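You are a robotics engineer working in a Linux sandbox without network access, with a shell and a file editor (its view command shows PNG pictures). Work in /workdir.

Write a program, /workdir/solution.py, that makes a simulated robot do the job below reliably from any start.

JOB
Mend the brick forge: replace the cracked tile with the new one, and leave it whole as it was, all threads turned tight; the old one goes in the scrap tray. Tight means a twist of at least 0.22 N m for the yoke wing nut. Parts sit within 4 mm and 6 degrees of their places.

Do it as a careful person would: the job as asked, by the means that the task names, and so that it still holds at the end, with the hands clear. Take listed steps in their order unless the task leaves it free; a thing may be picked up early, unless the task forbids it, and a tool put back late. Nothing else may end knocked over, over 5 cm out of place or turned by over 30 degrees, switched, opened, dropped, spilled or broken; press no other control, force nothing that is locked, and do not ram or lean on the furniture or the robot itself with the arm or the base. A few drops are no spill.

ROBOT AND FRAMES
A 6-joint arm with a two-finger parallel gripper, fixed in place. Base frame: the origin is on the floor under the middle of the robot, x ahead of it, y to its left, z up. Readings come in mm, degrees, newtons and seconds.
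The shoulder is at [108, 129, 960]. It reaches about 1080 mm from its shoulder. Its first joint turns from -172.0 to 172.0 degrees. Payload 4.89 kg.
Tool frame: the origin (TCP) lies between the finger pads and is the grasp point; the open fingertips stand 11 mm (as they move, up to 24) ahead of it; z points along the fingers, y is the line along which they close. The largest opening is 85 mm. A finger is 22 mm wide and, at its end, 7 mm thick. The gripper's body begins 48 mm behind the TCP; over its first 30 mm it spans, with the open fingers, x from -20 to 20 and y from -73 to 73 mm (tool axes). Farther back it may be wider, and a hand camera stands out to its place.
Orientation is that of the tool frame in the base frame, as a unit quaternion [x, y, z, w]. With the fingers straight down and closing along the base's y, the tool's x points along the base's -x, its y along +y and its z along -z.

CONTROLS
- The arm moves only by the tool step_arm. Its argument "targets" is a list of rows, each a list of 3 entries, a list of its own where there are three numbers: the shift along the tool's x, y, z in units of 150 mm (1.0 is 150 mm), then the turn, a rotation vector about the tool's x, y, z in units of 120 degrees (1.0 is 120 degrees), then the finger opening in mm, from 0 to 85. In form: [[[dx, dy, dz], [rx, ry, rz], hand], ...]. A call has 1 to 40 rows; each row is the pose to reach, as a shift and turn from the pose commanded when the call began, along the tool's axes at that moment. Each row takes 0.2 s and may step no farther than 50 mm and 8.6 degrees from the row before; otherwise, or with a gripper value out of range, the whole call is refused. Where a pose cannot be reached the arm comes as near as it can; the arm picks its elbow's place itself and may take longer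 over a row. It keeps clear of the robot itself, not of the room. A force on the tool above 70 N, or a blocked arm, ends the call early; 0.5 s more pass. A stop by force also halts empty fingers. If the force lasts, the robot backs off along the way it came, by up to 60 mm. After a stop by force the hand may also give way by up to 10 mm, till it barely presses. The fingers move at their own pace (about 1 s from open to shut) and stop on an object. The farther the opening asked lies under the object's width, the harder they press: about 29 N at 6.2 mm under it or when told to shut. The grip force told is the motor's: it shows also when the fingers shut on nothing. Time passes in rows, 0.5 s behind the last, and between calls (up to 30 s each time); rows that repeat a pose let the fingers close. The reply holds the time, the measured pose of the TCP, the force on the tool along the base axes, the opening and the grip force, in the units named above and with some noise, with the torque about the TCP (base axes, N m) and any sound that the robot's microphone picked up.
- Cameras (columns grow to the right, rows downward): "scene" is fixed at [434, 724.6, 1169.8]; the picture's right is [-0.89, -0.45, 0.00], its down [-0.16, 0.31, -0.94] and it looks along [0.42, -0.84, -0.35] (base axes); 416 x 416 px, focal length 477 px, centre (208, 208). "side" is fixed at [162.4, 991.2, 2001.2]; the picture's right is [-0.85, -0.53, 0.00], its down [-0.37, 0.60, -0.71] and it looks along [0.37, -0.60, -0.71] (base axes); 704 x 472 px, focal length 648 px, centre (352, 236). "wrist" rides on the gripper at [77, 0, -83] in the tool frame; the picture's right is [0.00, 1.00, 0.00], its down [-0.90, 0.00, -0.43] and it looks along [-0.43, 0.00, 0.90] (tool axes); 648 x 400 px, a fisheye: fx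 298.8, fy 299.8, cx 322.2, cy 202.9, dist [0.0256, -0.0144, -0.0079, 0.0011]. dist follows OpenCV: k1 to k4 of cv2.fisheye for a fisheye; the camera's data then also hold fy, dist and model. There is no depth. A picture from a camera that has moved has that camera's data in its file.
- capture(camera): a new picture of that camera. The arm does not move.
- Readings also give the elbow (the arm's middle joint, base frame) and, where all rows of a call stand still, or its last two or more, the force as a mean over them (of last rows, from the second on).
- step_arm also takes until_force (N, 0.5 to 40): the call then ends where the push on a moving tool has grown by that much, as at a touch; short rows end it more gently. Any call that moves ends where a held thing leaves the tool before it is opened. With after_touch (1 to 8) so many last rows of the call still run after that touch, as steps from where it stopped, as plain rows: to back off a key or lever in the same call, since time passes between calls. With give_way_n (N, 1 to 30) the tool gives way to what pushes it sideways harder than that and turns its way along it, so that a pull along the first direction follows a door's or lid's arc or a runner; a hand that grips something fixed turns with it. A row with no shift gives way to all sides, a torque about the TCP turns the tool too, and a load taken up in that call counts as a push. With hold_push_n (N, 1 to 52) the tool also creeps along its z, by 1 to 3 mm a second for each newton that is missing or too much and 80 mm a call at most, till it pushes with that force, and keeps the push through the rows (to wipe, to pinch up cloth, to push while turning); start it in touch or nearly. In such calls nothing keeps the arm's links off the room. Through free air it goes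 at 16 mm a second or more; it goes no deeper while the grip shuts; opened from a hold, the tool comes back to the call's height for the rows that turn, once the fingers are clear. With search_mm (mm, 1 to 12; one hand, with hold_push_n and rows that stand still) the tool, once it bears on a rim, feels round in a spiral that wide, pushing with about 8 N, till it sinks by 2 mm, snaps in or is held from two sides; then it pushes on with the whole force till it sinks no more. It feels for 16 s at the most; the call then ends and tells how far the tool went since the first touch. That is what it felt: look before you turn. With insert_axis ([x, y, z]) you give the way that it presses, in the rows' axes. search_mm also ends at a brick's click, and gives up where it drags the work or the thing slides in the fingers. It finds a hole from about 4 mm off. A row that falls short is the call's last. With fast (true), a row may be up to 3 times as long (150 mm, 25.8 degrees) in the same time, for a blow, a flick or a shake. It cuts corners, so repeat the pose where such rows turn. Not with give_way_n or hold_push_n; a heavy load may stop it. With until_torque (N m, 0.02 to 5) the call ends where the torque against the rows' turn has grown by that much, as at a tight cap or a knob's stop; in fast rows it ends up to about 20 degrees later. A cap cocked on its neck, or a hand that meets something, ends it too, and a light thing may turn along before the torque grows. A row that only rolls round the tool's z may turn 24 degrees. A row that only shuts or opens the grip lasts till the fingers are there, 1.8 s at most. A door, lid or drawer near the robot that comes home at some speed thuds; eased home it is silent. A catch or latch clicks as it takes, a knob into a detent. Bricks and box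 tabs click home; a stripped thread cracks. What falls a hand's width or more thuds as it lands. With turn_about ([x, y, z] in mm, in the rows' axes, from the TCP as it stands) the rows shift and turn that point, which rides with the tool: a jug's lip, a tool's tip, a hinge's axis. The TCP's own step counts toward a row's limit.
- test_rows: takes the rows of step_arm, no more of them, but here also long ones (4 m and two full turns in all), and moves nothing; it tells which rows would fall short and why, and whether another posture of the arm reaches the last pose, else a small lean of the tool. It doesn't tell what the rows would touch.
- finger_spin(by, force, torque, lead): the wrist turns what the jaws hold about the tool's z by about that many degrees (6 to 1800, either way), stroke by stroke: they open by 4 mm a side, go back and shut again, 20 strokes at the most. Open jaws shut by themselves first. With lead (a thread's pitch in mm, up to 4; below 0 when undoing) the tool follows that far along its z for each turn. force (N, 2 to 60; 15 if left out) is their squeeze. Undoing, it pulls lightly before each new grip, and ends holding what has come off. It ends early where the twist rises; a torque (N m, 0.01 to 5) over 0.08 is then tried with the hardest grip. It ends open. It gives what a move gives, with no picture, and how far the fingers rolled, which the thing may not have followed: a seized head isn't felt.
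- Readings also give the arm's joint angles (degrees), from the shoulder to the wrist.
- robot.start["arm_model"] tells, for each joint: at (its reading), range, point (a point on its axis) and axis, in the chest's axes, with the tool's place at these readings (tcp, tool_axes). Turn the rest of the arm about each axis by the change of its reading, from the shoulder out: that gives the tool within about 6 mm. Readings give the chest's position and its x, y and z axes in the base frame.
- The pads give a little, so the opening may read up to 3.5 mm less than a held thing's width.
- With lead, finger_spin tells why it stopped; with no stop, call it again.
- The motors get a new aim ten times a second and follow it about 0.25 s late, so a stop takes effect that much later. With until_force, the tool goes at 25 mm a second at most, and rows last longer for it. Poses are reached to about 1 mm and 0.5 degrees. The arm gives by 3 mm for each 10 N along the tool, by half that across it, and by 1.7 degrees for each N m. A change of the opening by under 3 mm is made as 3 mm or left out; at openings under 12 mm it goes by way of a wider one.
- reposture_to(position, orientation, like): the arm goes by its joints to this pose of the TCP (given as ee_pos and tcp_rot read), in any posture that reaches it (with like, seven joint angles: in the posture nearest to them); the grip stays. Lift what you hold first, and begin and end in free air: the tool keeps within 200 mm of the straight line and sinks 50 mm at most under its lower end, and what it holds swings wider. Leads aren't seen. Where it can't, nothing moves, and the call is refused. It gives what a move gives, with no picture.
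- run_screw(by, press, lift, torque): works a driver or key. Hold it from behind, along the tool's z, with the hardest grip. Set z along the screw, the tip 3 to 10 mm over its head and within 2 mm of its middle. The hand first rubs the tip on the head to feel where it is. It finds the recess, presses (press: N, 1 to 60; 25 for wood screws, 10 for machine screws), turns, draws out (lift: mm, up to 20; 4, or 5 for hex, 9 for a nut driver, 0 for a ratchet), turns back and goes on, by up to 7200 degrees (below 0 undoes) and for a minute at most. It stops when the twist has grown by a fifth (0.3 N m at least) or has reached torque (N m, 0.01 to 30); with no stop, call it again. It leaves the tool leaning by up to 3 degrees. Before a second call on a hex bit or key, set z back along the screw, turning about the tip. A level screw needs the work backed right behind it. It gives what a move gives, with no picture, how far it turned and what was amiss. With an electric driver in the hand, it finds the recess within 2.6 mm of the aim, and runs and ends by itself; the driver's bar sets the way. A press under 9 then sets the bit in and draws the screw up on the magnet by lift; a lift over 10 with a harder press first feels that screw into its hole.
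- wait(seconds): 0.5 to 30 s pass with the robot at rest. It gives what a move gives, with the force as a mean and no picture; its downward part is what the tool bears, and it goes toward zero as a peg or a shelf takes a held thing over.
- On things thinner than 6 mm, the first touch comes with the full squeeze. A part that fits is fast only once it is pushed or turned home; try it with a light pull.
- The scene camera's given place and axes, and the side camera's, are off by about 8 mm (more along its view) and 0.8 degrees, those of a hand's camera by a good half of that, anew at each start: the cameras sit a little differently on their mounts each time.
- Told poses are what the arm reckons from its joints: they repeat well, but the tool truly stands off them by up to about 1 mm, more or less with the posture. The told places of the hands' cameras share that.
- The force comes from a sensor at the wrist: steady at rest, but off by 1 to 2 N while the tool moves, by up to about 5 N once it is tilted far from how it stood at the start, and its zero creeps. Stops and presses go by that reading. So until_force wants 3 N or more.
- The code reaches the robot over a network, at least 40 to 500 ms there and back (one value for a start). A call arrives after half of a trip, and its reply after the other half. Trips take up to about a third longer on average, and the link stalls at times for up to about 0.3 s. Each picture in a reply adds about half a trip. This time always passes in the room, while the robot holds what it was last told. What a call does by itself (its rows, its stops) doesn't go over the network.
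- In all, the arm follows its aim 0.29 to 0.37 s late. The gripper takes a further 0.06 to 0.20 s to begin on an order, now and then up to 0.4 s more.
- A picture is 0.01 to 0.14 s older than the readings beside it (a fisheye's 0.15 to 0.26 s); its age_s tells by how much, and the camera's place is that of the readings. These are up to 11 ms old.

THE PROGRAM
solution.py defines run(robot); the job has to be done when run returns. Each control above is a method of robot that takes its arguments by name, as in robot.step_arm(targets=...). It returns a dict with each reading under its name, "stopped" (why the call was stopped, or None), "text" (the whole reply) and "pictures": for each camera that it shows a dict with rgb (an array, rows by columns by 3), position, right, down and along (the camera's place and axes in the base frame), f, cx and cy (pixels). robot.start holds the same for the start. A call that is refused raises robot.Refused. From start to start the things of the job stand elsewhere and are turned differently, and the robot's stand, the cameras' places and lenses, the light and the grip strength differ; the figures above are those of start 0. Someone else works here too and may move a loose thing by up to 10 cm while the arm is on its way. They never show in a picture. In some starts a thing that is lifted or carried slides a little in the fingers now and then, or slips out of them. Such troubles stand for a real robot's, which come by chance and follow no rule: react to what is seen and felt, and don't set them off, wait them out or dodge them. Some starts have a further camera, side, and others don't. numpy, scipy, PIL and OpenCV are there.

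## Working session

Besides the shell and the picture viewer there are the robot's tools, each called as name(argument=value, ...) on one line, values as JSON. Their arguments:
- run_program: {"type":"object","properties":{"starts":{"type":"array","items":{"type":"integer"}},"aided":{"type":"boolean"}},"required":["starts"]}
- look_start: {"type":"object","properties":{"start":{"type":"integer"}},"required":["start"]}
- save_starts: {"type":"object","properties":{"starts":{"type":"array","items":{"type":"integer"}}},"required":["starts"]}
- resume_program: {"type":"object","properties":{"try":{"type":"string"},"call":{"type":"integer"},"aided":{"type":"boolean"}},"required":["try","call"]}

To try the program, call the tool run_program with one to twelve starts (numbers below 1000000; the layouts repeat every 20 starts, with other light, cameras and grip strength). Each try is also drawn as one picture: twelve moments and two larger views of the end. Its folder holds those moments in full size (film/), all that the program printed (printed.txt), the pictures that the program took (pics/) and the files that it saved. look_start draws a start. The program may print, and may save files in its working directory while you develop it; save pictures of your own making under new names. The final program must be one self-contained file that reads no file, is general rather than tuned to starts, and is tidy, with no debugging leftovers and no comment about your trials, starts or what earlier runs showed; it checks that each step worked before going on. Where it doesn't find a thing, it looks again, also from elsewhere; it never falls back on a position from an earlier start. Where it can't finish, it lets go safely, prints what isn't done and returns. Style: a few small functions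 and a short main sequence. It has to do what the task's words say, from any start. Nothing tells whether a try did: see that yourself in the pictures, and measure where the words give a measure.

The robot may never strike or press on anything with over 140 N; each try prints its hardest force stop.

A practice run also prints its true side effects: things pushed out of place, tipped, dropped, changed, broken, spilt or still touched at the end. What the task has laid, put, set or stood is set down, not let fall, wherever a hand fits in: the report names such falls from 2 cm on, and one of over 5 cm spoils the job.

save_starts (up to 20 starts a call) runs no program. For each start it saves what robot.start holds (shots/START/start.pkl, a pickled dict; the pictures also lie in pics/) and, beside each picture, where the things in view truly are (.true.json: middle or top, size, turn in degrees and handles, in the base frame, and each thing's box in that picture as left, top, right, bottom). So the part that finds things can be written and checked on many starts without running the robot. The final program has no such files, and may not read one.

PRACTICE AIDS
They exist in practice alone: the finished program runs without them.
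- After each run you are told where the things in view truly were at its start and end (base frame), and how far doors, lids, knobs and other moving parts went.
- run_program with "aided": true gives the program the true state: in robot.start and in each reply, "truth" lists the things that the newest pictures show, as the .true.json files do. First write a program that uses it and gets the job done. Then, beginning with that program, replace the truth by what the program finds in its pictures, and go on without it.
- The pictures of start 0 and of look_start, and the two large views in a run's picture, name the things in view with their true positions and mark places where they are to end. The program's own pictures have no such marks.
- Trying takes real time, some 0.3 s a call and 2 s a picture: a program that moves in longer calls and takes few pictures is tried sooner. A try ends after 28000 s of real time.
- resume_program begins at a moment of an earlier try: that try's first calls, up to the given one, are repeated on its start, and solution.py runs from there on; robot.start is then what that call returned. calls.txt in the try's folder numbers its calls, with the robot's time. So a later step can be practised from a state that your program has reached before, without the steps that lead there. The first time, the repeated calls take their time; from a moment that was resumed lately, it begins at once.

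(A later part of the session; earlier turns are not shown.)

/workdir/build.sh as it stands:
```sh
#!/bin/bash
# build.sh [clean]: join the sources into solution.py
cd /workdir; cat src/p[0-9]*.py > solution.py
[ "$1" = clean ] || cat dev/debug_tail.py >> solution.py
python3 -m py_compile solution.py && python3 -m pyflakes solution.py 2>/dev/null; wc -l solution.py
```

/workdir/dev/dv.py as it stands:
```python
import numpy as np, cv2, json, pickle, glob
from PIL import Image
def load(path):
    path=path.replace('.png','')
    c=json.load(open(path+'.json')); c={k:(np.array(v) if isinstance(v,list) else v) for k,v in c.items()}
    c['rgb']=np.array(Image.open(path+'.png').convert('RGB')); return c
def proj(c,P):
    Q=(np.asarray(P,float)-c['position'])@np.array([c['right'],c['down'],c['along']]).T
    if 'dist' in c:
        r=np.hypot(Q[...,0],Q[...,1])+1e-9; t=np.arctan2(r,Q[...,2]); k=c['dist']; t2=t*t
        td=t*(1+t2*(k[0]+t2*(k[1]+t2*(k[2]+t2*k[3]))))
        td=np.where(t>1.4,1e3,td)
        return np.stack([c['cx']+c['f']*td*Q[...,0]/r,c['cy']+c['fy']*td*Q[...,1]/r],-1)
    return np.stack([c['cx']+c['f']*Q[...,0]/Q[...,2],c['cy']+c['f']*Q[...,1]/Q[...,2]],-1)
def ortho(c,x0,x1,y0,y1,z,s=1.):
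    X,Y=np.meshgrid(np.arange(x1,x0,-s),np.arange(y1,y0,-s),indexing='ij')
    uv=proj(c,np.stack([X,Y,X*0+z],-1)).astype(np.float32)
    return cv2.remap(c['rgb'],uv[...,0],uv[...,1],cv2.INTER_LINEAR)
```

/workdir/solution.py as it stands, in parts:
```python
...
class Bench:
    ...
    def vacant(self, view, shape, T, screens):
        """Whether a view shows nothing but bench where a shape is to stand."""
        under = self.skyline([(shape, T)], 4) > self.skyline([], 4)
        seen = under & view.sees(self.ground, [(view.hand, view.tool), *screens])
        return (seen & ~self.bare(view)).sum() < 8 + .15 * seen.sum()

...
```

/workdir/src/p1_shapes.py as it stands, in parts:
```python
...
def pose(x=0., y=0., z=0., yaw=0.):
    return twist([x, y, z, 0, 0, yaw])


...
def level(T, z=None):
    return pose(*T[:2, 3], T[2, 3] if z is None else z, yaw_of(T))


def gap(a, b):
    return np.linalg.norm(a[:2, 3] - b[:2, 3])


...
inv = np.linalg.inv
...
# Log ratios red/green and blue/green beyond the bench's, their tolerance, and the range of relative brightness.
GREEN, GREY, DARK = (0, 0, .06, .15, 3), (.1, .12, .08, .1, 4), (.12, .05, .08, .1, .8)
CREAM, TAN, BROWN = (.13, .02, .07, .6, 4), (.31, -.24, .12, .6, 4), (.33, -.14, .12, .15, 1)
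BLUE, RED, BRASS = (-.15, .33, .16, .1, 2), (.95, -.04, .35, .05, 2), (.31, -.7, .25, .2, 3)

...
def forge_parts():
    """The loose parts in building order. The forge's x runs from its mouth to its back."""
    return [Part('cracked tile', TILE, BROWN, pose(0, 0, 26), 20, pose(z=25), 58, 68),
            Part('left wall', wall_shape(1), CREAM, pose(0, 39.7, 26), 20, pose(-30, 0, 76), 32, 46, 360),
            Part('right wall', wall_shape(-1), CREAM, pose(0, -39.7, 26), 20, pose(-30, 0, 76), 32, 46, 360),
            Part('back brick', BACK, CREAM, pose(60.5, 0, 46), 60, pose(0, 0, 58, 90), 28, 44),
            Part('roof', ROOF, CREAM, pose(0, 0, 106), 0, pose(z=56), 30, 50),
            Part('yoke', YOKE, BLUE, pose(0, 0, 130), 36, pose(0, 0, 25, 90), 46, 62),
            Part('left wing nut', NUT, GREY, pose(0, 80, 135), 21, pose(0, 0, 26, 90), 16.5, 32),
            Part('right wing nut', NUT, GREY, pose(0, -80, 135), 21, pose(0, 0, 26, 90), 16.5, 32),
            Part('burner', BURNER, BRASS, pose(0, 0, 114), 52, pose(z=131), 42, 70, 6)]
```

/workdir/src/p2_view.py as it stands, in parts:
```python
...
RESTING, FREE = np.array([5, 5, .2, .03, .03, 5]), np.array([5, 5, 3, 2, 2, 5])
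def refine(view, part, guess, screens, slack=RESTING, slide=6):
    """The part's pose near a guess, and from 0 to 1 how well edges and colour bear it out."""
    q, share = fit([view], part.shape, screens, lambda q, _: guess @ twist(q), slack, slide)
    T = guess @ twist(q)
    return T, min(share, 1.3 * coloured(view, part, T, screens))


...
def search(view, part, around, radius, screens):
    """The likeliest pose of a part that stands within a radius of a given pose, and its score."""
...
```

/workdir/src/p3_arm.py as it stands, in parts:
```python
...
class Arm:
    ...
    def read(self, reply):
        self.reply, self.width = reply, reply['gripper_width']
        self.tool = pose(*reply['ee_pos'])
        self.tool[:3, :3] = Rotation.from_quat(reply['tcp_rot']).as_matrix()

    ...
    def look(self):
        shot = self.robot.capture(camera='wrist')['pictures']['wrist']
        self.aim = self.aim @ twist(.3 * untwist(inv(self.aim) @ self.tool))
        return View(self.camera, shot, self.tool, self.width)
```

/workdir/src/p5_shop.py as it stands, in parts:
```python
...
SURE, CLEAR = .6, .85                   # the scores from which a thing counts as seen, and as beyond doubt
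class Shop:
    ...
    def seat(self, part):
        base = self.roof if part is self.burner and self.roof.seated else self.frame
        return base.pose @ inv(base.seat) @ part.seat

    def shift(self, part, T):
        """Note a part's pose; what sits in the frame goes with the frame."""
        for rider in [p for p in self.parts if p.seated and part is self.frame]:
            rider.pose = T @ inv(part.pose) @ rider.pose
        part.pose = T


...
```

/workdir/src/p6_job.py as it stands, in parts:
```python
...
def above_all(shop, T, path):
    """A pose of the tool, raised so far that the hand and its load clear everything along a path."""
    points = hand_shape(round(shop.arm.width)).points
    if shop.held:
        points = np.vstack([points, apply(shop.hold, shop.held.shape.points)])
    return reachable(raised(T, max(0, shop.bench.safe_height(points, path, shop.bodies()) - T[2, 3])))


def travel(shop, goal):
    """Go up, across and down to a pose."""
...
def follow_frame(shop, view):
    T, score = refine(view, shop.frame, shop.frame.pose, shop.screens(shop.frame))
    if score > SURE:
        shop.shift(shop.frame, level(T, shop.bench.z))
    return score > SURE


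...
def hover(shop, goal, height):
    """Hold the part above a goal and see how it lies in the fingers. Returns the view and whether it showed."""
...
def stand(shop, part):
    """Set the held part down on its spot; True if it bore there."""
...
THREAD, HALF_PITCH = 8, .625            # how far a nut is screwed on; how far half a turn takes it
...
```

```bash
cd /workdir; cat src/p5*
```

```text
# ---------------------------------------------------------------- finding things

HIGH = 1120                             # a height of the tool above everything on the bench
SURE, CLEAR = .6, .85                   # the scores from which a thing counts as seen, and as beyond doubt


class Shop:
    """All that is known about the work."""

    def __init__(self, robot):
        self.arm, self.bench, self.held, self.hold = Arm(robot), None, None, None
        self.stack = forge_parts()
        self.old_tile, _, _, _, self.roof, self.yoke, *self.nuts, self.burner = self.stack
        self.new_tile = forge_parts()[0]
        self.new_tile.name, self.new_tile.colour = 'new tile', TAN
        self.frame, self.tray = Part('frame', FRAME, DARK, pose()), Part('scrap tray', TRAY, RED)
        self.parts = [self.frame, self.tray, self.new_tile, *self.stack]

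    def bodies(self, *but):
        return [(p.shape, p.pose) for p in self.parts if p.pose is not None and p not in (self.held, *but)]

    def screens(self, *but):
        """What may stand between the camera and a part."""
        held = [(self.held.shape, self.arm.tool @ self.hold)] if self.held not in (None, *but) else []
        return self.bodies(self.tray, *but) + held

    def seat(self, part):
        base = self.roof if part is self.burner and self.roof.seated else self.frame
        return base.pose @ inv(base.seat) @ part.seat

    def shift(self, part, T):
        """Note a part's pose; what sits in the frame goes with the frame."""
        for rider in [p for p in self.parts if p.seated and part is self.frame]:
            rider.pose = T @ inv(part.pose) @ rider.pose
        part.pose = T


def sight_forge(shop, x, y, radius):
    """Look down from high up for the blue yoke: the forge's rough pose, its score and the view."""
    shop.arm.move(raised(shop.arm.aim, HIGH - shop.arm.aim[2, 3]), 85, pose(x, y, HIGH) @ DOWN, STILL, STILL)
    view = shop.arm.look()
    shop.arm.camera.balance(view)
    T, score = max((search(view, shop.yoke, pose(x + 60, y, z), radius, []) for z in range(780, 961, 20)),
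                   key=lambda f: f[1])
    return pose(*T[:2, 3], T[2, 3] - shop.yoke.seat[2, 3], wrap(yaw_of(T), 180)), score, view


def find_forge(shop):
    for y in (60, -200, 320):
        rough, _, wide = sight_forge(shop, 660, y, 280)
        forge, score, close = sight_forge(shop, rough[0, 3] - 40, rough[1, 3], 100)
        if score > SURE:
            return forge, [wide, close]
    raise Trouble('the forge was not found')


def calibrate(shop, forge, views):
    """Fit the forge and the camera's mount to views from all round; the open pads give the mount's height."""
    camera = shop.arm.camera
    whole = Shape([apply(p.seat, s) for p in (shop.frame, shop.roof, shop.yoke) for s in p.shape.solids])
    for slide in (28, 16, 8, 4):
        def model(q, view):
            mount = camera.nudged([*q[6:8], 0, *q[8:]])
            return view.tool @ camera.mount @ inv(view.tool @ mount) @ forge @ twist(q[:6])
        screens = [(p.shape, forge @ p.seat) for p in shop.stack if p not in (shop.roof, shop.yoke)]
        q, score = fit(views, whole, screens, model, np.array([9, 9, 9, .01, .01, 5, 9, 9, 1, 1, 1]), slide)
        forge, camera.mount = forge @ twist(q[:6]), camera.nudged([*q[6:8], 0, *q[8:]])
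    fits = [(z, *fit(views[:3], PAD_SIDES, [], lambda q, view: view.tool @ pose(*q + (0, 0, z)), np.array([.5, .5, 3])))
            for z in range(-14, 15, 2)]
    z, q, pads = max(fits, key=lambda f: f[2])
    if min(score, pads) < SURE:
        raise Trouble('the camera could not be calibrated')
    camera.mount = raised(camera.mount, -z - q[2])
    return pose(*forge[:2, 3], forge[2, 3] + z + q[2], yaw_of(forge))


def survey(shop):
    forge, views = find_forge(shop)
    for x, y, yaw in [(-60, -170, 0), (-30, 0, 80), (-30, 0, -80), (-90, 200, 0)]:
        shop.arm.move(pose(*forge[:3, 3] + (x, y, 335), yaw) @ DOWN, STILL, STILL)
        views.append(shop.arm.look())
    take_stock(shop, calibrate(shop, forge, views), views)


def take_stock(shop, forge, views):
    """Place all parts, and map the bench."""
    shop.frame.pose = forge
    for part in shop.stack:
        if abs(heading(forge @ part.seat @ part.grip) - bearing(forge)) > 90 and part.period == 180:
            part.seat = part.seat @ pose(yaw=180)
        part.pose, part.seated = forge @ part.seat, True
    for part in (shop.tray, shop.new_tile):
        T, score = max((search(view, part, pose(*forge[:3, 3]), 420, shop.bodies()) for view in (views[0], views[2], views[-1])),
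                       key=lambda f: f[1])
        if score < SURE:
            raise Trouble(f'the {part.name} was not found')
        part.pose = T
    shop.bench = Bench(forge, views, shop.bodies())


def choose_spot(shop, part, near, margin):
    """Keep a spot on the bench for a part, clear of all that stands or is yet to stand there."""
    others = [(p, T) for p in shop.parts if p is not part for T in (p.pose, p.spot) if T is not None]
    others += [(p, shop.seat(p)) for p in shop.stack] + [(shop.old_tile, shop.tray.pose)]
    hands = np.vstack([apply(T @ p.grip, hand_shape(p.opening).points) for p, T in others if p.grip is not None])
    part.spot = shop.bench.spot(part, [(p.shape, T) for p, T in others], hands, near, margin)
    return part.spot is not None


def plan_spots(shop):
    """Spots for all parts that are still to come off, the largest first and as far apart as there is room."""
    parts = [p for p in (shop.new_tile, *shop.stack[1:]) if p is shop.held or p.seated and shop.old_tile.seated]
    parts.sort(key=lambda p: -np.ptp(p.shape.corners[:, :2], axis=0).prod())
    for margin in (24, 20, 16, 12, 8):
        for corner in [(0, 0), (-400, 400), (-400, 0), (400, 400), (-400, -400), (0, 600)]:
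            for part in parts:
                part.spot = None
            if all(choose_spot(shop, part, shop.frame.pose[:2, 3] + corner, margin) for part in parts):
                return
    raise Trouble('there is no room for the parts on the bench')
```

```bash
cd /workdir; cat src/p6*; cat dev/debug_tail.py
```

```text
# ---------------------------------------------------------------- getting about and looking

ASIDES = [(0, 0, 0), (0, 0, 110), (0, 110, 90), (0, -110, 90), (-110, 0, 90)]


def above_all(shop, T, path):
    """A pose of the tool, raised so far that the hand and its load clear everything along a path."""
    points = hand_shape(round(shop.arm.width)).points
    if shop.held:
        points = np.vstack([points, apply(shop.hold, shop.held.shape.points)])
    return reachable(raised(T, max(0, shop.bench.safe_height(points, path, shop.bodies()) - T[2, 3])))


def travel(shop, goal):
    """Go up, across and down to a pose."""
    ends = shop.arm.aim, goal
    for _ in range(2):
        ends = [above_all(shop, T, [ends[0], *between(*ends, 8, 8)]) for T in ends]
    arrived = shop.arm.move(ends[0], STILL, ends[1], STILL, goal, STILL, STILL)
    check_grip(shop, arrived)
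    if not arrived:
        raise Setback('the arm was stopped on its way')


def viewpoint(part):
    """A pose of the tool from which the camera sees a part well."""
    facing = pose(z=part.shape.height + 110, yaw=0 if part.grip is None else heading(part.grip))
    return level(part.pose) @ facing @ pose(25) @ DOWN


def follow_frame(shop, view):
    T, score = refine(view, shop.frame, shop.frame.pose, shop.screens(shop.frame))
    if score > SURE:
        shop.shift(shop.frame, level(T, shop.bench.z))
    return score > SURE


def sight(shop, part, place):
    """Look for a part from a place: where it was last, else round there and on the bench below."""
    travel(shop, above_all(shop, place, [place]))
    view, screens = shop.arm.look(), shop.screens(part)
    found = [refine(view, part, part.pose, screens)]
    if found[0][1] < CLEAR:
        found += [search(view, part, level(part.pose, z), 130, screens) for z in {part.pose[2, 3], shop.bench.z}]
    T, score = max(found, key=lambda f: f[1] + .08 * (f is found[0]))
    if score > SURE:
        if part.seated and gap(T, part.pose) > 6 and abs(T[2, 3] - part.pose[2, 3]) < 3:
            shop.shift(shop.frame, level(T @ inv(part.pose) @ shop.frame.pose, shop.bench.z))
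        if part.seated:
            follow_frame(shop, view)
        shop.shift(part, T)
        part.seated = part.grip is not None and gap(T, shop.seat(part)) < 10
    return score > SURE


def locate(shop, part):
    """Note where a part is, looking from higher up and from the sides if it is not where it was."""
    for aside in ASIDES:
        before = part.pose
        if sight(shop, part, pose(*aside) @ viewpoint(part)):
            if not any(aside) and gap(before, part.pose) < 20 or sight(shop, part, viewpoint(part)):
                return
    raise Trouble(f'the {part.name} was not found')


# ---------------------------------------------------------------- taking and setting down

def check_grip(shop, arrived=True):
    """Make sure that the fingers still hold their part."""
    part, arm = shop.held, shop.arm
    if part and not arrived:
        arm.move(STILL, STILL, STILL)
    if part and not -5 < arm.width - part.width < 3:
        shop.held, last = None, arm.tool @ shop.hold
        if gap(last, part.pose) > 30:
            part.pose, part.seated = level(last, shop.bench.z), False
        raise Setback(f'the {part.name} is not in the fingers')


def close_on(shop, part, grasp):
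    """Lower the open fingers round a part and shut them."""
    arm = shop.arm
    if not arm.move(grasp, STILL, pace=5, until_force=8):
        arm.move(raised(arm.aim, 30))
        raise Setback(f'the fingers met something on their way to the {part.name}')
    x, _, z, _, pitch, _ = untwist(inv(arm.tool) @ part.pose @ part.grip)
    shop.held, shop.hold = part, twist([x, 0, z, 0, pitch, 0]) @ inv(part.grip)
    arm.move(0, STILL)
    check_grip(shop)


def fetch(shop, part):
    """Find a part, grip it and lift it free."""
    arm = shop.arm
    locate(shop, part)
    if part.seated and part in shop.nuts:
        unscrew(shop, part)
    else:
        part.spot = part.spot if part.seated else level(part.pose)
        arm.move(part.opening)
        travel(shop, raised(part.pose @ part.grip, 36))
        close_on(shop, part, part.pose @ part.grip)
    free = arm.move(raised(arm.aim, part.entry * part.seated + 8), STILL, pace=5, until_force=18)
    check_grip(shop, free)
    if not free:
        lower(shop, part.pose)
        let_go(shop)
        raise Setback(f'the {part.name} sticks')
    part.seated = False


def hover(shop, goal, height):
    """Hold the part above a goal and see how it lies in the fingers. Returns the view and whether it showed."""
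    part = shop.held
    travel(shop, raised(goal, height) @ inv(shop.hold))
    view, found = shop.arm.look(), []
    for turn in (0, -20, 20) if part in shop.nuts else (0,):
        guess = shop.hold @ pose(yaw=turn)
        for slack, slide, doubt in [((.7, .4, .7, .5, .5, 3), 4, 0), ((4, .4, 4, 1, 3, 3), 24, .12)]:
            q, score = fit([view], part.shape, shop.screens(part), lambda q, _: view.tool @ twist(q) @ guess, slack, slide)
            found.append((twist(q) @ guess, score - doubt))
    hold, score = max(found, key=lambda f: f[1])
    if score > .4:
        shop.hold = hold
    return view, score > .4


def lower(shop, goal, height=None):
    """Lower the held part to a pose until it bears, yielding to chamfers. Returns the height still missing."""
    arm, target = shop.arm, goal @ inv(shop.hold)
    if height:
        arm.move(raised(target, height), STILL, pace=20)
    while True:
        before = arm.tool[2, 3]
        check_grip(shop, arm.move(raised(target, -10), pace=4, until_force=6))
        missing = arm.tool[2, 3] - target[2, 3]
        if missing < 1.5 or before - arm.tool[2, 3] < 1:
            return missing
        target = pose(*(arm.tool - target)[:2, 3]) @ target


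def let_go(shop):
    part, shop.held = shop.held, None
    part.pose = level(shop.arm.tool @ shop.hold)
    shop.arm.move(part.opening, STILL)
    shop.arm.move(raised(shop.arm.aim, 36), pace=12)


def stand(shop, part):
    """Set the held part down on its spot; True if it bore there."""
    if abs(lower(shop, part.spot, 90)) > 8:
        shop.arm.move(raised(part.spot, 90) @ inv(shop.hold))
        return False
    let_go(shop)
    part.pose = level(part.pose, part.spot[2, 3])
    locate(shop, part)
    return True


def park(shop, part):
    """Stand the held part on the bench; if its spot is taken, look what has been moved and choose anew."""
    for attempt in range(3):
        view, _ = hover(shop, part.spot, 90)
        if (attempt or shop.bench.vacant(view, part.shape, part.spot, shop.screens())) and stand(shop, part):
            return
        for other in shop.parts:
            if other is not part and other is not shop.frame and not other.seated:
                any(sight(shop, other, pose(*aside) @ viewpoint(other)) for aside in ASIDES[::-1])
        plan_spots(shop)
    raise Trouble(f'the {part.name} could not be set down')


def scrap(shop, part):
    """Lay the held part in the tray."""
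    for _ in range(3):
        part.spot = raised(shop.tray.pose, 4)
        view, _ = hover(shop, part.spot, 90)
        T, score = refine(view, shop.tray, shop.tray.pose, shop.screens())
        if score > SURE and gap(T, part.spot) < 6 and stand(shop, part):
            if gap(part.pose, shop.tray.pose) > 25:
                raise Setback(f'the {part.name} lies beside the tray')
            return
        any(sight(shop, shop.tray, pose(*aside) @ viewpoint(shop.tray)) for aside in ASIDES[::-1])
    raise Trouble(f'the {part.name} could not be laid in the tray')


# ---------------------------------------------------------------- building up

def insert(shop, part):
    """Lower the held part into its place in the forge, seeking round it if it catches."""
    depth = THREAD if part in shop.nuts else 0
    for nudge in [(0, 0), (0, 1.2), (0, -1.2), (1.2, 0), (-1.2, 0)]:
        view, seen = hover(shop, shop.seat(part), part.entry + 12)
        if not seen or tilt_of(shop.hold @ part.grip) > 12:
            raise Setback(f'the {part.name} lies askew in the fingers')
        if not follow_frame(shop, view):
            locate(shop, shop.frame)
            continue
        goal = shop.seat(part) @ pose(*nudge, depth)
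        missing = lower(shop, goal, part.entry - depth + 6)
        if missing > 6 and part in (*shop.nuts, shop.burner):
            shop.arm.move(*[STILL] * 5, hold_push_n=8, search_mm=4)
            missing = (shop.arm.tool @ shop.hold)[2, 3] - goal[2, 3]
        if missing < 4:
            return
        shop.arm.move(raised(shop.arm.aim, part.entry + 12 - missing - depth), STILL, pace=8)
    raise Setback(f'the {part.name} does not go in')


def install(shop, part):
    """Put the held part in its place and check that it sits there."""
    insert(shop, part)
    if part in shop.nuts:
        screw_down(shop, part)
    let_go(shop)
    part.pose, part.seated = level(part.pose, shop.seat(part)[2, 3]), True
    locate(shop, part)
    seat = shop.seat(part)
    turn = 0 if part in (*shop.nuts, shop.burner) else wrap(yaw_of(part.pose) - yaw_of(seat))
    if not part.seated or gap(part.pose, seat) > 2.5 or abs(turn) > 3:
        raise Setback(f'the {part.name} does not sit in its place')


# ---------------------------------------------------------------- wing nuts

THREAD, HALF_PITCH = 8, .625            # how far a nut is screwed on; how far half a turn takes it
TIGHT = .42                             # N m, well above what the job asks


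def grip_nut(shop, nut, yaw, height):
    """Grip a nut on its rod with the tool at a yaw, the nut being a height above its seat."""
    place = np.r_[nut.pose[:2, 3], shop.seat(nut)[2, 3] + height]
    grasp = pose(*place + nut.grip[:3, 3], yaw) @ DOWN
    if shop.held:
        shop.held, over = None, pose(*grasp[:2, 3], grasp[2, 3] + 26, heading(shop.arm.aim)) @ DOWN
        shop.arm.move(nut.opening, over, STILL, raised(grasp, 26), STILL)
    else:
        shop.arm.move(nut.opening)
        travel(shop, raised(grasp, 26))
    nut.pose = grasp @ inv(nut.grip)
    close_on(shop, nut, grasp)


def turn_to(shop, yaw, **stops):
    """Roll the tool on the spot to a yaw. False if the twist stopped it."""
    return shop.arm.move(shop.arm.aim @ pose(yaw=heading(shop.arm.aim) - yaw), STILL, **stops)


def unscrew(shop, nut):
    """Undo a nut by half turns until a light pull lifts it."""
    end = bearing(nut.pose) + 90
    yaw, height = end - 120 + wrap(heading(nut.pose @ nut.grip) - end + 120, 180), 0
    for _ in range(20):
        grip_nut(shop, nut, yaw, min(height + .3, THREAD))
        check_grip(shop, turn_to(shop, end))
        yaw, height = end - 180, height + HALF_PITCH * (end - yaw) / 180
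        if height > THREAD - 1 and shop.arm.move(raised(shop.arm.aim, 5), STILL, pace=2.5, until_force=6):
            return
    raise Trouble(f'the {nut.name} does not come off')


def screw_down(shop, nut):
    """Run the held nut down its rod by half turns, then tighten it in small steps."""
    arm, height = shop.arm, THREAD
    nut.pose, nut.seated = shop.seat(nut), True
    end = bearing(nut.pose) - 90
    for _ in range(20):
        height -= HALF_PITCH * (heading(arm.aim) - end) / 180
        if not turn_to(shop, end, until_torque=.25, roll=22.5 if height > 1.5 else 8):
            break
        grip_nut(shop, nut, end + 180, max(height - .3, 0))
    else:
        raise Setback(f'the {nut.name} does not take the thread')
    for _ in range(16):
        arm.move(arm.aim @ pose(yaw=4), STILL, STILL)
        check_grip(shop)
        if arm.reply['ft_torque'][2] > TIGHT and height < 2:
            return
    let_go(shop)
    raise Setback(f'the {nut.name} did not come tight')


# ---------------------------------------------------------------- the job

def recover(shop):
    """Get the hand empty and clear."""
    if shop.held and shop.held.seated:
        let_go(shop)
    elif shop.held:
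        (scrap if shop.held is shop.old_tile else park)(shop, shop.held)
    shop.arm.move(raised(shop.arm.aim, 30), pace=10)


def carry(shop, part, put):
    """Fetch a part and put it somewhere, with further tries after a setback."""
    for attempt in range(5):
        try:
            if attempt:
                recover(shop)
            fetch(shop, part)
            return put(shop, part)
        except Setback as setback:
            print(f'Trying again: {setback}.')
    raise Trouble(f'the {part.name} could not be moved')


def withdraw(shop):
    """Set down whatever the hand holds and raise it clear of the work."""
    try:
        recover(shop)
    except Trouble:
        if shop.held:
            lower(shop, level(shop.arm.tool @ shop.hold, shop.bench.z))
            let_go(shop)
    shop.arm.move(raised(shop.arm.aim, HIGH - shop.arm.aim[2, 3]), STILL, 85, pose(600, 0, HIGH) @ DOWN)


def run(robot):
    shop = Shop(robot)
    steps = [(part, park) for part in shop.stack[:0:-1]] + [(shop.old_tile, scrap)]
    steps += [(part, install) for part in (shop.new_tile, *shop.stack[1:])]
    try:
        survey(shop)
        plan_spots(shop)
        while steps:
            carry(shop, *steps[0])
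            del steps[0]
        print('The forge is mended.')
    except (Trouble, robot.Refused) as trouble:
        print(f'Stopped: {trouble}. Not done:', ', '.join(f'{put.__name__} the {part.name}' for part, put in steps))
    withdraw(shop)


# ======== development only ========
import pickle as _pk, time as _time, traceback as _tb
_L = {'looks': [], 'calls': [], 'fits': []}
_S = {}
np.set_printoptions(precision=1, suppress=True, linewidth=200)
def _state(shop):
    return {'poses': {p.name: (p.pose, p.seated, p.spot, p.seat) for p in shop.parts}, 'held': shop.held and shop.held.name, 'hold': shop.hold,
            'mount': shop.arm.camera.mount, 'tint': shop.arm.camera.tint, 'aim': shop.arm.aim, 'opening': shop.arm.opening}
def _say(*a):
    with open('trace.txt', 'a') as f: _print0(f"[{_S['shop'].arm.reply['time']:.0f}s c{len(_L['calls'])} p{len(_L['looks'])}]", *a, file=f)
_print0 = print
def print(*a):
    _say('>>', *a); _print0(*[str(x)[:300] if 'Trace' not in str(x) else x for x in a])
_look0, _send0, _init0 = Arm.look, Arm.send, Shop.__init__
def _init(self, robot):
    _init0(self, robot); _S['shop'] = self
def _look(self):
    v = _look0(self)
    _L['calls'].append(('look',))
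    _L['looks'].append(dict(tool=v.tool, width=self.width, truth=self.reply.get('truth'), call=len(_L['calls']), **_state(_S['shop'])))
    return v
def _send(self, rows, **stops):
    done = _send0(self, rows, **stops); r = self.reply
    _L['calls'].append(('move', len(rows), stops, rows[-1], self.tool, self.width, r['contact_force'], r['ft_torque'], r['stopped'], r['text'], r['time']))
    if (not done and not stops) or 'thud' in r['text'] or 'crack' in r['text'].replace('cracked tile', ''): _say('!!', r['stopped'], '|', r['text'][:260].replace('\n', ' '))
    return done
Arm.look, Arm.send, Shop.__init__ = _look, _send, _init
_fit0, _hover0 = fit, hover
def fit(*a, **k):
    r = _fit0(*a, **k); _S.setdefault('scores', []).append(round(r[1], 2)); return r
def hover(*a):
    _S['scores'] = []; return _hover0(*a)
_refine0 = refine
def refine(view, part, guess, screens, *a, **k):
    T, s = _refine0(view, part, guess, screens, *a, **k)
    _L['fits'].append((len(_L['looks']), part.name, guess, T, s))
    return T, s
def _wrap(name, show):
    f = globals()[name]
    def g(*a, **k):
        n = len(_L['fits']); shop = a[0]; before = _state(shop)
        r = f(*a, **k)
        text = show(shop, a[1:], r, _L['fits'][n:], before)
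        if text: _say(text)
        return r
    g.__name__ = name; globals()[name] = g
def _d(A, B): return untwist(inv(A) @ B)[[0, 1, 2, 5]]
def _fits(fits): return ' '.join(f"{n.split()[-1]}:{s:.2f}" for _, n, _, _, s in fits)
def _show_sight(shop, a, r, fits, b):
    p = a[0]
    return f"see {p.name} {'' if r else 'NO '}{_fits(fits)} moved{_d(b['poses'][p.name][0], p.pose)}" + (f" seat{_d(shop.seat(p), p.pose)} frame{_d(b['poses']['frame'][0], shop.frame.pose)}" if p.seated else '')
_wrap('sight', _show_sight)
_wrap('hover', lambda shop, a, r, fits, b: f"hover {shop.held.name} {np.array(_S['scores']) * 100} hold{untwist(shop.hold @ shop.held.grip)}")
_wrap('follow_frame', lambda shop, a, r, fits, b: shop.held and f"  {_fits(fits)}{_d(b['poses']['frame'][0], shop.frame.pose)}")
_wrap('lower', lambda shop, a, r, fits, b: f"  lower {r:.1f} off{_d(a[0], shop.arm.tool @ shop.hold)} F{np.array(shop.arm.reply['contact_force'])}")
_wrap('survey', lambda shop, a, r, fits, b: f"survey forge {shop.frame.pose[:3, 3]} {yaw_of(shop.frame.pose):.1f} mount {shop.arm.camera.mount[:3, 3]} tile {shop.new_tile.pose[:2, 3]} tray {shop.tray.pose[:2, 3]}")
_wrap('unscrew', lambda shop, a, r, fits, b: f"unscrewed, w {shop.arm.width}")
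_wrap('screw_down', lambda shop, a, r, fits, b: f"tight {shop.arm.reply['ft_torque']}")
_carry0 = carry
def carry(shop, part, put):
    _L.setdefault('steps', []).append((len(_L['calls']), part.name, put.__name__, _state(shop)))
    _carry0(shop, part, put)
    if _S.get('stop') == (part.name, put.__name__): raise Trouble('test stop')
_run0 = run
def run(robot):
    try:
        _run0(robot)
    except Exception:
        print(_tb.format_exc()[-1500:])
    finally:
        b = _S['shop'].bench
        _L['bench'] = b and b.__dict__
        _pk.dump(_L, open('log.pkl', 'wb'))
```

```bash
cd /workdir; python3 - <<'E'
import re
p='src/p1_shapes.py'; s=open(p).read()
s=s.replace("""GREEN, GREY, DARK = (0, 0, .06, .15, 3), (.1, .12, .08, .1, 4), (.12, .05, .08, .1, .8)
CREAM, TAN, BROWN = (.13, .02, .07, .6, 4), (.31, -.24, .12, .6, 4), (.33, -.14, .12, .15, 1)
BLUE, RED, BRASS = (-.15, .33, .16, .1, 2), (.95, -.04, .35, .05, 2), (.31, -.7, .25, .2, 3)""",
"""GREEN, GREY, DARK = (0, 0, .06, .15, 3), (.08, .11, .08, .1, 4), (.11, .04, .08, .1, .8)
CREAM, TAN, BROWN = (.15, -.01, .07, .6, 4), (.32, -.25, .12, .6, 4), (.22, -.09, .09, .25, 1.1)
BLUE, RED, BRASS = (-.14, .32, .16, .1, 2), (.94, -.02, .35, .05, 2), (.29, -.68, .25, .2, 3)""")
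open(p,'w').write(s)
p='src/p6_job.py'; s=open(p).read()
a=s.index('def follow_frame'); b=s.index('def locate')
s=s[:a]+'''def follow_frame(shop, view):
    """Note where the frame stands. If it has been moved, the uppermost large part on it leads the way."""
    frame, before = shop.frame, shop.frame.pose
    T, score = refine(view, frame, before, shop.screens(frame))
    if score < SURE:
        mark = next((p for p in (shop.yoke, shop.roof, shop.new_tile, shop.old_tile) if p.seated), frame)
        T, _ = search(view, mark, mark.pose, 130, shop.screens(frame, *[p for p in shop.parts if p.seated]))
        shop.shift(frame, level(T @ inv(mark.pose) @ before, shop.bench.z))
        T, score = refine(view, frame, frame.pose, shop.screens(frame))
    shop.shift(frame, level(T, shop.bench.z) if score > SURE else before)
    return score > SURE


def sight(shop, part, place):
    """Look for a part from a place: where it was last, else round there and on the bench below."""
    travel(shop, above_all(shop, place, [place]))
    view = shop.arm.look()
    if part is shop.frame:
        return follow_frame(shop, view)
    framed, screens = part.seated and follow_frame(shop, view), shop.screens(part)
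    found = [refine(view, part, part.pose, screens)]
    if part.seated and found[0][1] < CLEAR:
        found.append(refine(view, part, part.pose, screens, FREE, 12))
    if max(score for _, score in found) < (.45 if framed else CLEAR):
        found += [search(view, part, level(part.pose, z), 130, screens) for z in {part.pose[2, 3], shop.bench.z}]
    T, score = max(found, key=lambda f: f[1] + .1 * (f is found[0]))
    if score < (.45 if framed and gap(T, part.pose) < 3 else SURE):
        return False
    part.pose = T
    part.seated = part.grip is not None and gap(T, shop.seat(part)) < 10
    return True


'''+s[b:]
s=s.replace("""        part.spot = part.spot if part.seated else level(part.pose)
""","""        part.spot = level(part.pose) if part.spot is None else part.spot
""")
s=s.replace("""    for attempt in range(3):
        view, _ = hover(shop, part.spot, 90)
        if (attempt or shop.bench.vacant(view, part.shape, part.spot, shop.screens())) and stand(shop, part):
            return""","""    for _ in range(3):
        hover(shop, part.spot, 90)
        if stand(shop, part):
            return""")
s=s.replace("""    depth = THREAD if part in shop.nuts else 0
    for nudge in [(0, 0), (0, 1.2), (0, -1.2), (1.2, 0), (-1.2, 0)]:""","""    depth = THREAD if part in shop.nuts else 0
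    for nudge in [(0, 0), (-1.2, 0), (0, 1.2), (0, -1.2), (1.2, 0)]:""")
s=s.replace("        if missing < 4:\n            return","        if missing < (4 if depth else 2.5):\n            return")
open(p,'w').write(s)
E
cat dev/lab.py; cat runs/014_start3/trace.txt | tail -30; ls runs
```

```text
import sys, json, glob, pickle, os, time
import numpy as np, cv2
from PIL import Image
for f in sorted(glob.glob('/workdir/src/p[0-9]*.py')): exec(compile(open(f).read(), f, 'exec'))
from dv import load
np.set_printoptions(precision=2,suppress=True,linewidth=220)
def toT(p,q):
    T=np.eye(4); T[:3,:3]=Rotation.from_quat(q).as_matrix(); T[:3,3]=p; return T
def survey_views(s):
    d=pickle.load(open(f'/workdir/shots/{s}/start.pkl','rb'))
    cam=Camera(d['pictures']['wrist'],toT(d['ee_pos'],d['tcp_rot']))
    log=pickle.load(open(f'/workdir/runs/011_start{s}/log.pkl','rb'))
    fs=sorted(glob.glob(f'/workdir/runs/011_start{s}/pics/*wrist.png'))[1:]
    views=[View(cam,load(f),toT(l[0],l[1]),l[2]) for l,f in zip(log,fs)]
    cam.balance(views[0])
    return cam,views,{t['name']:t for t in log[0][3]}
def draw(v,items,scale=3,crop=None,gain=1.,hand=False):
    im=np.clip(np.asarray(v.shot['rgb'],float)*gain,0,255).astype(np.uint8)
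    im=cv2.resize(im,None,fx=scale,fy=scale,interpolation=cv2.INTER_CUBIC); allp=[]
    for i,(s,T) in enumerate(items):
        p,t,sil=v.outline(s,T,[o for j,o in enumerate(items) if j!=i])
        if not len(p): continue
        px=v.project(apply(T,p)); allp.append(px)
        for q,b in zip(px,sil):
            cv2.circle(im,tuple(np.round((q+.5)*scale-.5).astype(int)),1 if scale>1.6 else 0,(255,0,255) if b else (0,255,255),-1)
    if hand:
        for s in v.hand.solids:
            h=Shape([s],spacing=2); px=v.project(apply(v.tool,h.points))
            for q in px: cv2.circle(im,tuple(np.round((q+.5)*scale-.5).astype(int)),0,(255,255,0),-1)
    if crop is True and allp:
        a=np.vstack(allp); crop=(*(a.min(0)-15).clip(0),*(a.max(0)+15))
    if crop is not None and crop is not True:
        x0,y0,x1,y1=[int(c*scale) for c in crop]; im=im[y0:y1,x0:x1]
    return im
def tile(ims,nc,path='/tmp/a.png'):
    h=max(i.shape[0] for i in ims); w=max(i.shape[1] for i in ims); W=np.zeros((h*((len(ims)+nc-1)//nc),w*nc,3),np.uint8)
    for k,i in enumerate(ims): W[h*(k//nc):h*(k//nc)+i.shape[0],w*(k%nc):w*(k%nc)+i.shape[1]]=i
    Image.fromarray(W).save(path)
STARTS=[0,1,2,3,4,5,7,10,12,13,14,19]
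class Run:
    def __init__(self,name):
        self.dir=glob.glob(f'/workdir/runs/{name}')[0]; self.L=pickle.load(open(self.dir+'/log.pkl','rb'))
        self.s=int(self.dir.split('start')[-1]); self.fs=sorted(glob.glob(self.dir+'/pics/*wrist.png'))
        self.fs=self.fs[len(self.fs)-len(self.L['looks']):]
    def at(self,p,after=False):
        """shop and view at picture p (1-based); after: state at the next look"""
        l=self.L['looks'][p-1]; st=self.L['looks'][min(p,len(self.fs)-1)] if after else l
        class R: pass
        r=R(); shot=load(self.fs[p-1]); r.start=dict(pictures={'wrist':shot},ee_pos=l['tool'][:3,3],tcp_rot=Rotation.from_matrix(l['tool'][:3,:3]).as_quat(),gripper_width=l['width'])
        shop=Shop(r); last=self.L['looks'][-1]; shop.arm.camera.mount=last['mount']; shop.arm.camera.tint=last['tint']
        for q in shop.parts:
            q.pose,q.seated,q.spot,q.seat=st['poses'][q.name]
            if q.name==l['held']: shop.held=q
        shop.hold=st['hold']
        if self.L['bench']: shop.bench=Bench.__new__(Bench); shop.bench.__dict__.update(self.L['bench'])
        shop.P={q.name:q for q in shop.parts}
        return shop,View(shop.arm.camera,shot,l['tool'],l['width'])
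[685s c308 p52]   lower 1.0 off[ 0.2  0.6  1.  -0. ] F[-0.2 -1.  -2.4]
[690s c312 p53] see new tile tile:0.99 frame:0.84 moved[-0.1  0.4  0.3  0.1] seat[0.2 0.7 0.3 0.1] frame[-0.1  0.4  0.  -0. ]
[694s c314 p54] see left wall wall:1.00 moved[-0.1  0.2  0.1  0. ]
[708s c321 p55] hover left wall [97. 98.] hold[-0.6 -0.3  0.8  0.1  0.8  0.5]
[708s c321 p55]   frame:0.92[ 0.3 -0.2  0.  -0.1]
[713s c324 p55]   lower -0.0 off[-0.1 -0.5 -0.  -0.2] F[-0.6 -1.7 -3.1]
[718s c328 p56] see left wall wall:1.00 frame:0.90 moved[-1.3  0.6  0.2  0.2] seat[-0.7  0.4  0.2 -0.1] frame[-0.6 -0.3  0.   0.1]
[722s c330 p57] see right wall wall:1.00 moved[-0.5 -0.   0.1  0.1]
[736s c337 p58] hover right wall [93. 93.] hold[-0.9 -0.3  0.4  0.2  0.9  0.3]
[736s c337 p58]   frame:0.87[1.  0.5 0.  0.1]
[743s c342 p58]   lower 9.1 off[0.  0.3 9.1 0.2] F[-3.7 -0.9 -2.1]
[746s c345 p59] hover right wall [94. 94.] hold[-0.8 -0.4  0.8  0.1  0.3  0.4]
[746s c345 p59]   frame:0.83[-0.1  0.1  0.   0.1]
[754s c350 p59]   lower 8.5 off[-0.2 -0.4  8.5 -0.1] F[-0.7 -2.2 -2.4]
[757s c353 p60] hover right wall [100. 100.] hold[-0.7 -0.4  1.   0.1  0.   0.4]
[757s c353 p60]   frame:0.85[ 0.1  0.   0.  -0.1]
[764s c358 p60]   lower 8.0 off[-0.4  0.7  7.9  0. ] F[-1.4  0.7 -2.7]
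[768s c361 p61] hover right wall [98. 99.] hold[-0.4 -0.5  1.  -0.1 -0.6  0.3]
[768s c361 p61]   frame:0.84[-0.1 -0.1  0.   0. ]
[778s c368 p61]   lower 3.7 off[ 1.  -0.3  3.7  0.1] F[-0.4 -0.6 -1.4]
[784s c372 p62] see right wall wall:0.64 wall:0.53 wall:0.52 wall:0.53 wall:0.66 wall:0.48 frame:0.84 moved[4.4 0.5 0.1 0.1] seat[7.4 0.8 0.1 0.5] frame[-0.6 -0.6  0.  -0.3]
[784s c372 p62] >> Trying again: the right wall does not sit in its place.
[788s c375 p63] see right wall NO wall:0.46 wall:0.51 wall:0.55 wall:0.51 wall:0.43 wall:0.53 moved[ 0. -0.  0. -0.] seat[7.4 0.8 0.1 0.5] frame[-0.  0.  0. -0.]
[792s c377 p64] see right wall wall:0.77 wall:0.76 wall:0.28 wall:0.77 wall:0.77 wall:0.77 frame:0.84 moved[-3.4  0.5  0.1  0.2] seat[4.  1.  0.2 0.6] frame[-0.1  0.3  0.   0.1]
[796s c379 p65] see right wall NO wall:0.46 wall:0.52 wall:0.52 wall:0.49 wall:0.46 wall:0.57 moved[ 0.  0.  0. -0.] seat[4.  1.  0.2 0.6] frame[0. 0. 0. 0.]
[800s c381 p66] see right wall wall:0.59 wall:0.34 wall:0.67 wall:0.34 wall:0.61 wall:0.62 frame:0.88 moved[ -9.4 -12.7 -26.2  -2.6]
[804s c383 p67] see right wall NO wall:0.15 wall:0.45 wall:0.58 wall:0.33 wall:0.45 wall:0.58 wall:0.32 moved[-0. -0.  0.  0.]
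[808s c385 p68] see right wall NO wall:0.29 wall:0.27 wall:0.39 wall:0.53 wall:0.29 wall:0.40 wall:0.53 moved[-0. -0.  0.  0.]
[812s c387 p69] see right wall NO wall:0.35 wall:0.56 wall:0.54 wall:0.40 wall:0.56 wall:0.56 wall:0.39 moved[-0. -0.  0.  0.]
[812s c387 p69] >> Stopped: the right wall was not found. Not done: install the right wall, install the back brick, install the roof, install the yoke, install the left wing nut, install the right wing nut, install the burner
002_start17
003_start15
004_start15
005_start15
006_start15
007_start15
008_start15
009_start15
010_start15
011_start0
011_start1
011_start10
011_start12
011_start13
011_start14
011_start19
011_start2
011_start3
011_start4
011_start5
011_start7
012_start0
012_start4
012_start7
013_start0
013_start4
013_start7
014_start0
014_start3
014_start4
014_start7
```

```bash
cd /workdir; sed -i 's/pose(0, 39.7, 26), 20/pose(-.4, 39.7, 26), 20/; s/pose(0, -39.7, 26), 20/pose(-.4, -39.7, 26), 20/' src/p1_shapes.py; ./build.sh
```

```text
1073 solution.py
```

run_program(starts=[3,4], aided=true)

```text
start 3: the program ran to its end; ended at 1609 s after 761 calls; force stops 0; side effects: none; picture: runs/015_start3/film.png
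truly, at the start (base frame, mm): brick forge frame middle [793.0, -20.0, 818.0], turned -76.0 degrees; new tile middle [761.0, 174.0, 750.0], turned -98.0 degrees; stepped wall brick middle [819.0, -53.0, 806.0], turned -76.0 degrees; stepped wall brick middle [801.0, 22.0, 806.0], turned 104.0 degrees; roof brick middle [810.0, -15.0, 876.0], turned -76.0 degrees; clamp yoke middle [810.0, -15.0, 879.0], turned -76.0 degrees; gas burner tube middle [810.0, -15.0, 935.0], turned -76.0 degrees; yoke wing nut middle [791.0, 62.0, 886.0], turned -76.0 degrees; yoke wing nut middle [829.0, -93.0, 886.0], turned -76.0 degrees; cracked tile middle [810.0, -15.0, 776.0], turned -76.0 degrees; scrap tray top [810.0, -285.0, 744.0], turned -90.0 degrees
truly, at the end (base frame, mm): brick forge frame middle [792.0, -21.0, 818.0], turned -77.0 degrees; new tile middle [809.0, -18.0, 776.0], turned -77.0 degrees; stepped wall brick middle [818.0, -56.0, 806.0], turned -77.0 degrees; stepped wall brick middle [800.0, 20.0, 806.0], turned 104.0 degrees; roof brick middle [810.0, -19.0, 876.0], turned -76.0 degrees; clamp yoke middle [810.0, -17.0, 885.0], turned -76.0 degrees; gas burner tube middle [881.0, -144.0, 821.0], turned -91.0 degrees; yoke wing nut middle [791.0, 60.0, 884.0], turned -5.0 degrees; yoke wing nut middle [666.0, -238.0, 751.0], turned 0.0 degrees; cracked tile middle [809.0, -284.0, 754.0], turned -90.0 degrees; scrap tray top [810.0, -285.0, 744.0], turned -90.0 degrees
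Trying again: the right wing nut does not go in.
Trying again: the right wing nut does not go in.
Trying again: the right wing nut does not go in.
Trying again: the right wing nut does not go in.
Trying again: the right wing nut does not go in.
Stopped: the right wing nut could not be moved. Not done: install the right wing nut, install the burner

start 4: the program ran to its end; ended at 1595 s after 748 calls; force stops 0; side effects: none; picture: runs/015_start4/film.png
truly, at the start (base frame, mm): brick forge frame middle [798.0, 31.0, 818.0], turned -90.0 degrees; new tile middle [876.0, 285.0, 750.0], turned -22.0 degrees; stepped wall brick middle [815.0, -8.0, 806.0], turned -90.0 degrees; stepped wall brick middle [815.0, 70.0, 806.0], turned 90.0 degrees; roof brick middle [815.0, 31.0, 876.0], turned -90.0 degrees; clamp yoke middle [815.0, 31.0, 879.0], turned -90.0 degrees; gas burner tube middle [815.0, 31.0, 935.0], turned -90.0 degrees; yoke wing nut middle [816.0, 111.0, 886.0], turned -90.0 degrees; yoke wing nut middle [815.0, -49.0, 886.0], turned -90.0 degrees; cracked tile middle [815.0, 31.0, 776.0], turned -90.0 degrees; scrap tray top [760.0, -185.0, 744.0], turned -90.0 degrees; coarse slip stone middle [615.0, 505.0, 746.0], turned 0.0 degrees; brass wire brush middle [674.0, 415.0, 746.0], turned -180.0 degrees
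truly, at the end (base frame, mm): brick forge frame middle [797.0, 28.0, 818.0], turned -91.0 degrees; new tile middle [814.0, 28.0, 776.0], turned -91.0 degrees; stepped wall brick middle [813.0, -11.0, 806.0], turned -91.0 degrees; stepped wall brick middle [814.0, 66.0, 806.0], turned 89.0 degrees; roof brick middle [815.0, 26.0, 876.0], turned -90.0 degrees; clamp yoke middle [815.0, 28.0, 884.0], turned -90.0 degrees; gas burner tube middle [783.0, 383.0, 821.0], turned -92.0 degrees; yoke wing nut middle [815.0, 108.0, 884.0], turned -74.0 degrees; yoke wing nut middle [599.0, 221.0, 751.0], turned -29.0 degrees; cracked tile middle [761.0, -187.0, 754.0], turned -90.0 degrees; scrap tray top [760.0, -185.0, 744.0], turned -90.0 degrees; scrap tray middle [760.0, -185.0, 755.0], turned -90.0 degrees
Trying again: the right wing nut does not go in.
Trying again: the right wing nut does not go in.
Trying again: the right wing nut does not go in.
Trying again: the right wing nut does not go in.
Trying again: the right wing nut does not go in.
Stopped: the right wing nut could not be moved. Not done: install the right wing nut, install the burner
```

```bash
cd /workdir; grep -n -A200 'hover new tile' runs/015_start3/trace.txt | cut -c1-190 | head -62
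```

```text
41:[606s c271 p35] hover new tile [96. 96.] hold[-1.1 -0.3  1.3  0.  -0.3 -0. ]
42-[606s c271 p35]   frame:0.89[ 0.1 -0.2  0.   0. ]
43-[611s c274 p35]   lower -0.2 off[-0.1 -0.  -0.2  0. ] F[-1.1 -1.2 -3.8]
44-[616s c278 p36] see new tile frame:0.87 tile:1.00 moved[-0.4  0.   0.1  0. ] seat[-0.4 -0.3  0.1  0.1] frame[-0.1  0.3  0.  -0. ]
45-[620s c280 p37] see left wall wall:0.99 moved[-0.6 -0.1 -0.   0.1]
46-[635s c287 p38] hover left wall [96. 92.] hold[-1.  -0.4  1.2  0.2  0.7  0.4]
47-[635s c287 p38]   frame:0.89[ 0.1 -0.1  0.  -0. ]
48-[640s c290 p38]   lower -0.9 off[ 0.2 -0.4 -0.9 -0.1] F[-0.1 -1.2 -3.1]
49-[646s c294 p39] see left wall frame:0.92 wall:1.00 moved[-0.8  0.5  0.   0.3] seat[-0.3  0.2  0.   0.1] frame[-0.2 -0.1  0.   0.1]
50-[650s c296 p40] see right wall wall:0.99 moved[ 0.   0.2 -0.   0. ]
51-[665s c303 p41] hover right wall [93. 99.] hold[-1.5 -0.6  1.  -0.2  1.1 -0. ]
52-[665s c303 p41]   frame:0.81[ 0.2 -0.   0.  -0.1]
53-[670s c306 p41]   lower 0.1 off[ 0.5  0.4  0.3 -0.1] F[-0.4 -1.  -2.8]
54-[675s c310 p42] see right wall frame:0.89 wall:1.00 moved[-1.2  0.3  0.1  0.3] seat[-0.5  0.5  0.1  0.2] frame[-0.2  0.3  0.  -0. ]
55-[679s c312 p43] see back brick brick:0.99 moved[-0.2  0.   0.1  0.1]
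56-[693s c319 p44] hover back brick [96. 96.] hold[-0.5 -0.7  2.3 -0.   1.   0.1]
57-[693s c319 p44]   frame:0.83[-0.4  0.2  0.  -0.3]
58-[700s c324 p44]   lower 60.5 off[-0.2 -0.  60.5  0.3] F[ 0.  -0.8 -1.1]
59-[703s c327 p45] hover back brick [94. 95.] hold[-0.6 -0.6  2.5 -0.   1.1 -0.1]
60-[703s c327 p45]   frame:0.83[ 0.3 -0.3  0.   0.2]
61-[710s c330 p45]   lower 1.4 off[-0.7 -0.1  1.4 -0.2] F[-0.8 -1.   0.2]
62-[715s c334 p46] see back brick frame:0.83 brick:1.00 moved[ 0.2 -0.1  0.1 -0.3] seat[-1.8 -0.1  0.1 -0.4] frame[-0.1  0.2  0.  -0.1]
63-[721s c336 p47] see roof roof:0.94 moved[-0.3  0.   0.  -0.1]
64-[735s c343 p48] hover roof [77. 93.] hold[-0.8 -0.4  0.1 -0.2 -0.   0.1]
65-[735s c343 p48]   frame:0.96[ 0.5 -0.3  0.   0.1]
66-[740s c346 p48]   lower -0.0 off[ 0.3 -0.6 -0.   0.1] F[-1.1 -1.  -2.5]
67-[745s c350 p49] see roof frame:0.95 roof:0.93 moved[-0.2  0.   0.2  0.1] seat[ 0.7 -0.6  0.2 -0. ] frame[-0.6  0.   0.   0.2]
68-[748s c352 p50] see yoke yoke:0.94 moved[ 0.   0.1 -0.1  0. ]
69-[763s c359 p51] hover yoke [86. 87.] hold[ 0.5 -0.4 -0.2  0.3  0.2  0. ]
70-[763s c359 p51]   frame:0.98[ 0.2  0.4  0.  -0.1]
71-[769s c362 p51]   lower 0.2 off[-0.6  0.2  0.2 -0.1] F[-0.4 -1.  -2.1]
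72-[774s c366 p52] see yoke frame:0.97 yoke:0.91 moved[-0.1 -0.4 -0.  -0.1] seat[-0.5 -0.3 -0.  -0.2] frame[ 0.3 -0.1  0.   0. ]
73-[778s c368 p53] see left wing nut nut:0.98 moved[0.2 0.1 0.  0.5]
74-[793s c375 p54] hover left wing nut [82. 83. 49. 52. 56. 38.] hold[ 0.3 -0.7 -0.6  0.1 -0.  -1.8]
75-[793s c375 p54]   frame:0.81[0.1 0.2 0.  0.2]
76-[798s c378 p54]   lower -0.1 off[ 0.3 -0.3 -0.1 -0.1] F[-1.1 -1.3  0.4]
77-[991s c444 p54] tight [0.14, -0.22, 0.69]
78-[996s c448 p55] see left wing nut frame:0.92 nut:0.53 nut:0.40 moved[ 0.1 -0.7 -0.   7.9] seat[ 0.1 -0.6 -0.  50.3] frame[-0.5 -0.2  0.  -0. ]
79-[1000s c450 p56] see right wing nut nut:0.95 moved[-0.1  0.2  0.  -0.7]
80-[1014s c457 p57] hover right wing nut [80. 80. 63. 64. 60. 59.] hold[ 0.  -0.4  0.2  0.2 -0.2 -0.9]
81-[1014s c457 p57]   frame:0.86[-0.8  0.3  0.   0. ]
82-[1021s c462 p57]   lower 7.7 off[-0.6  0.4  7.7  0.1] F[-1.6 -1.   0.6]
83-[1042s c466 p58] hover right wing nut [68. 90. 58. 59. 57. 59.] hold[ 3.8 -0.5 -2.2  0.3 -6.3 -0.8]
84-[1042s c466 p58]   frame:0.85[ 0.1 -4.6  0.  -0.3]
85-[1049s c471 p58]   lower 14.8 off[ 0.  -0.7 14.8 -0.2] F[-1.5 -0.8 -0.2]
86-[1059s c475 p59] hover right wing nut [84. 87. 59. 61. 63. 63.] hold[ 3.9 -0.3 -2.3  0.5 -6.5  0.2]
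87-[1059s c475 p59]   frame:0.94[-0.1  3.2  0.  -0.1]
88-[1065s c480 p59]   lower 14.7 off[ 0.1  0.  14.7 -0. ] F[-1.7 -1.  -0.2]
89-[1073s c484 p60] hover right wing nut [82. 82. 51. 41. 54. 56.] hold[ 4.  -0.5 -2.5  0.5 -6.6 -0.7]
90-[1073s c484 p60]   frame:0.89[ 0.3 -0.2  0.  -0. ]
91-[1080s c489 p60]   lower 10.5 off[ 0.   0.3 10.5 -0.2] F[-1.3 -0.6  1.7]
92-[1101s c493 p61] hover right wing nut [83. 79. 50. 53. 50. 56.] hold[ 4.3 -0.6 -2.8  0.3 -6.9 -0.8]
93-[1101s c493 p61]   frame:0.87[ 0.1  1.2  0.  -0.1]
94-[1108s c498 p61]   lower 10.8 off[-0.8 -0.8 10.8 -0.1] F[-0.9 -0.9  2.5]
95-[1117s c500 p61] >> Trying again: the right wing nut does not go in.
96-[1121s c502 p62] hover right wing nut [85. 85. 49. 49. 51. 54.] hold[ 4.3 -0.5 -2.9  0.2 -7.1 -0.1]
97-[1132s c507 p62]   lower 2.6 off[-0.5  0.1  2.6 -0.1] F[-0.8 -1.2  0.6]
98-[1137s c511 p63] see right wing nut nut:0.96 moved[-0.2  0.3  0.   0. ]
99-[1141s c514 p64] see right wing nut nut:0.96 moved[0.  0.3 0.  0.1]
100-[1154s c521 p65] hover right wing nut [79. 78. 62. 58. 57. 51.] hold[ 0.3 -0.5 -0.3  0.3 -0.1 -1.6]
101-[1154s c521 p65]   frame:0.76[-0.1 -2.4  0.   0.2]
102-[1162s c526 p65]   lower 8.1 off[ 0.4 -1.3  8.1 -0. ] F[-1.4  0.9  0.7]
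```

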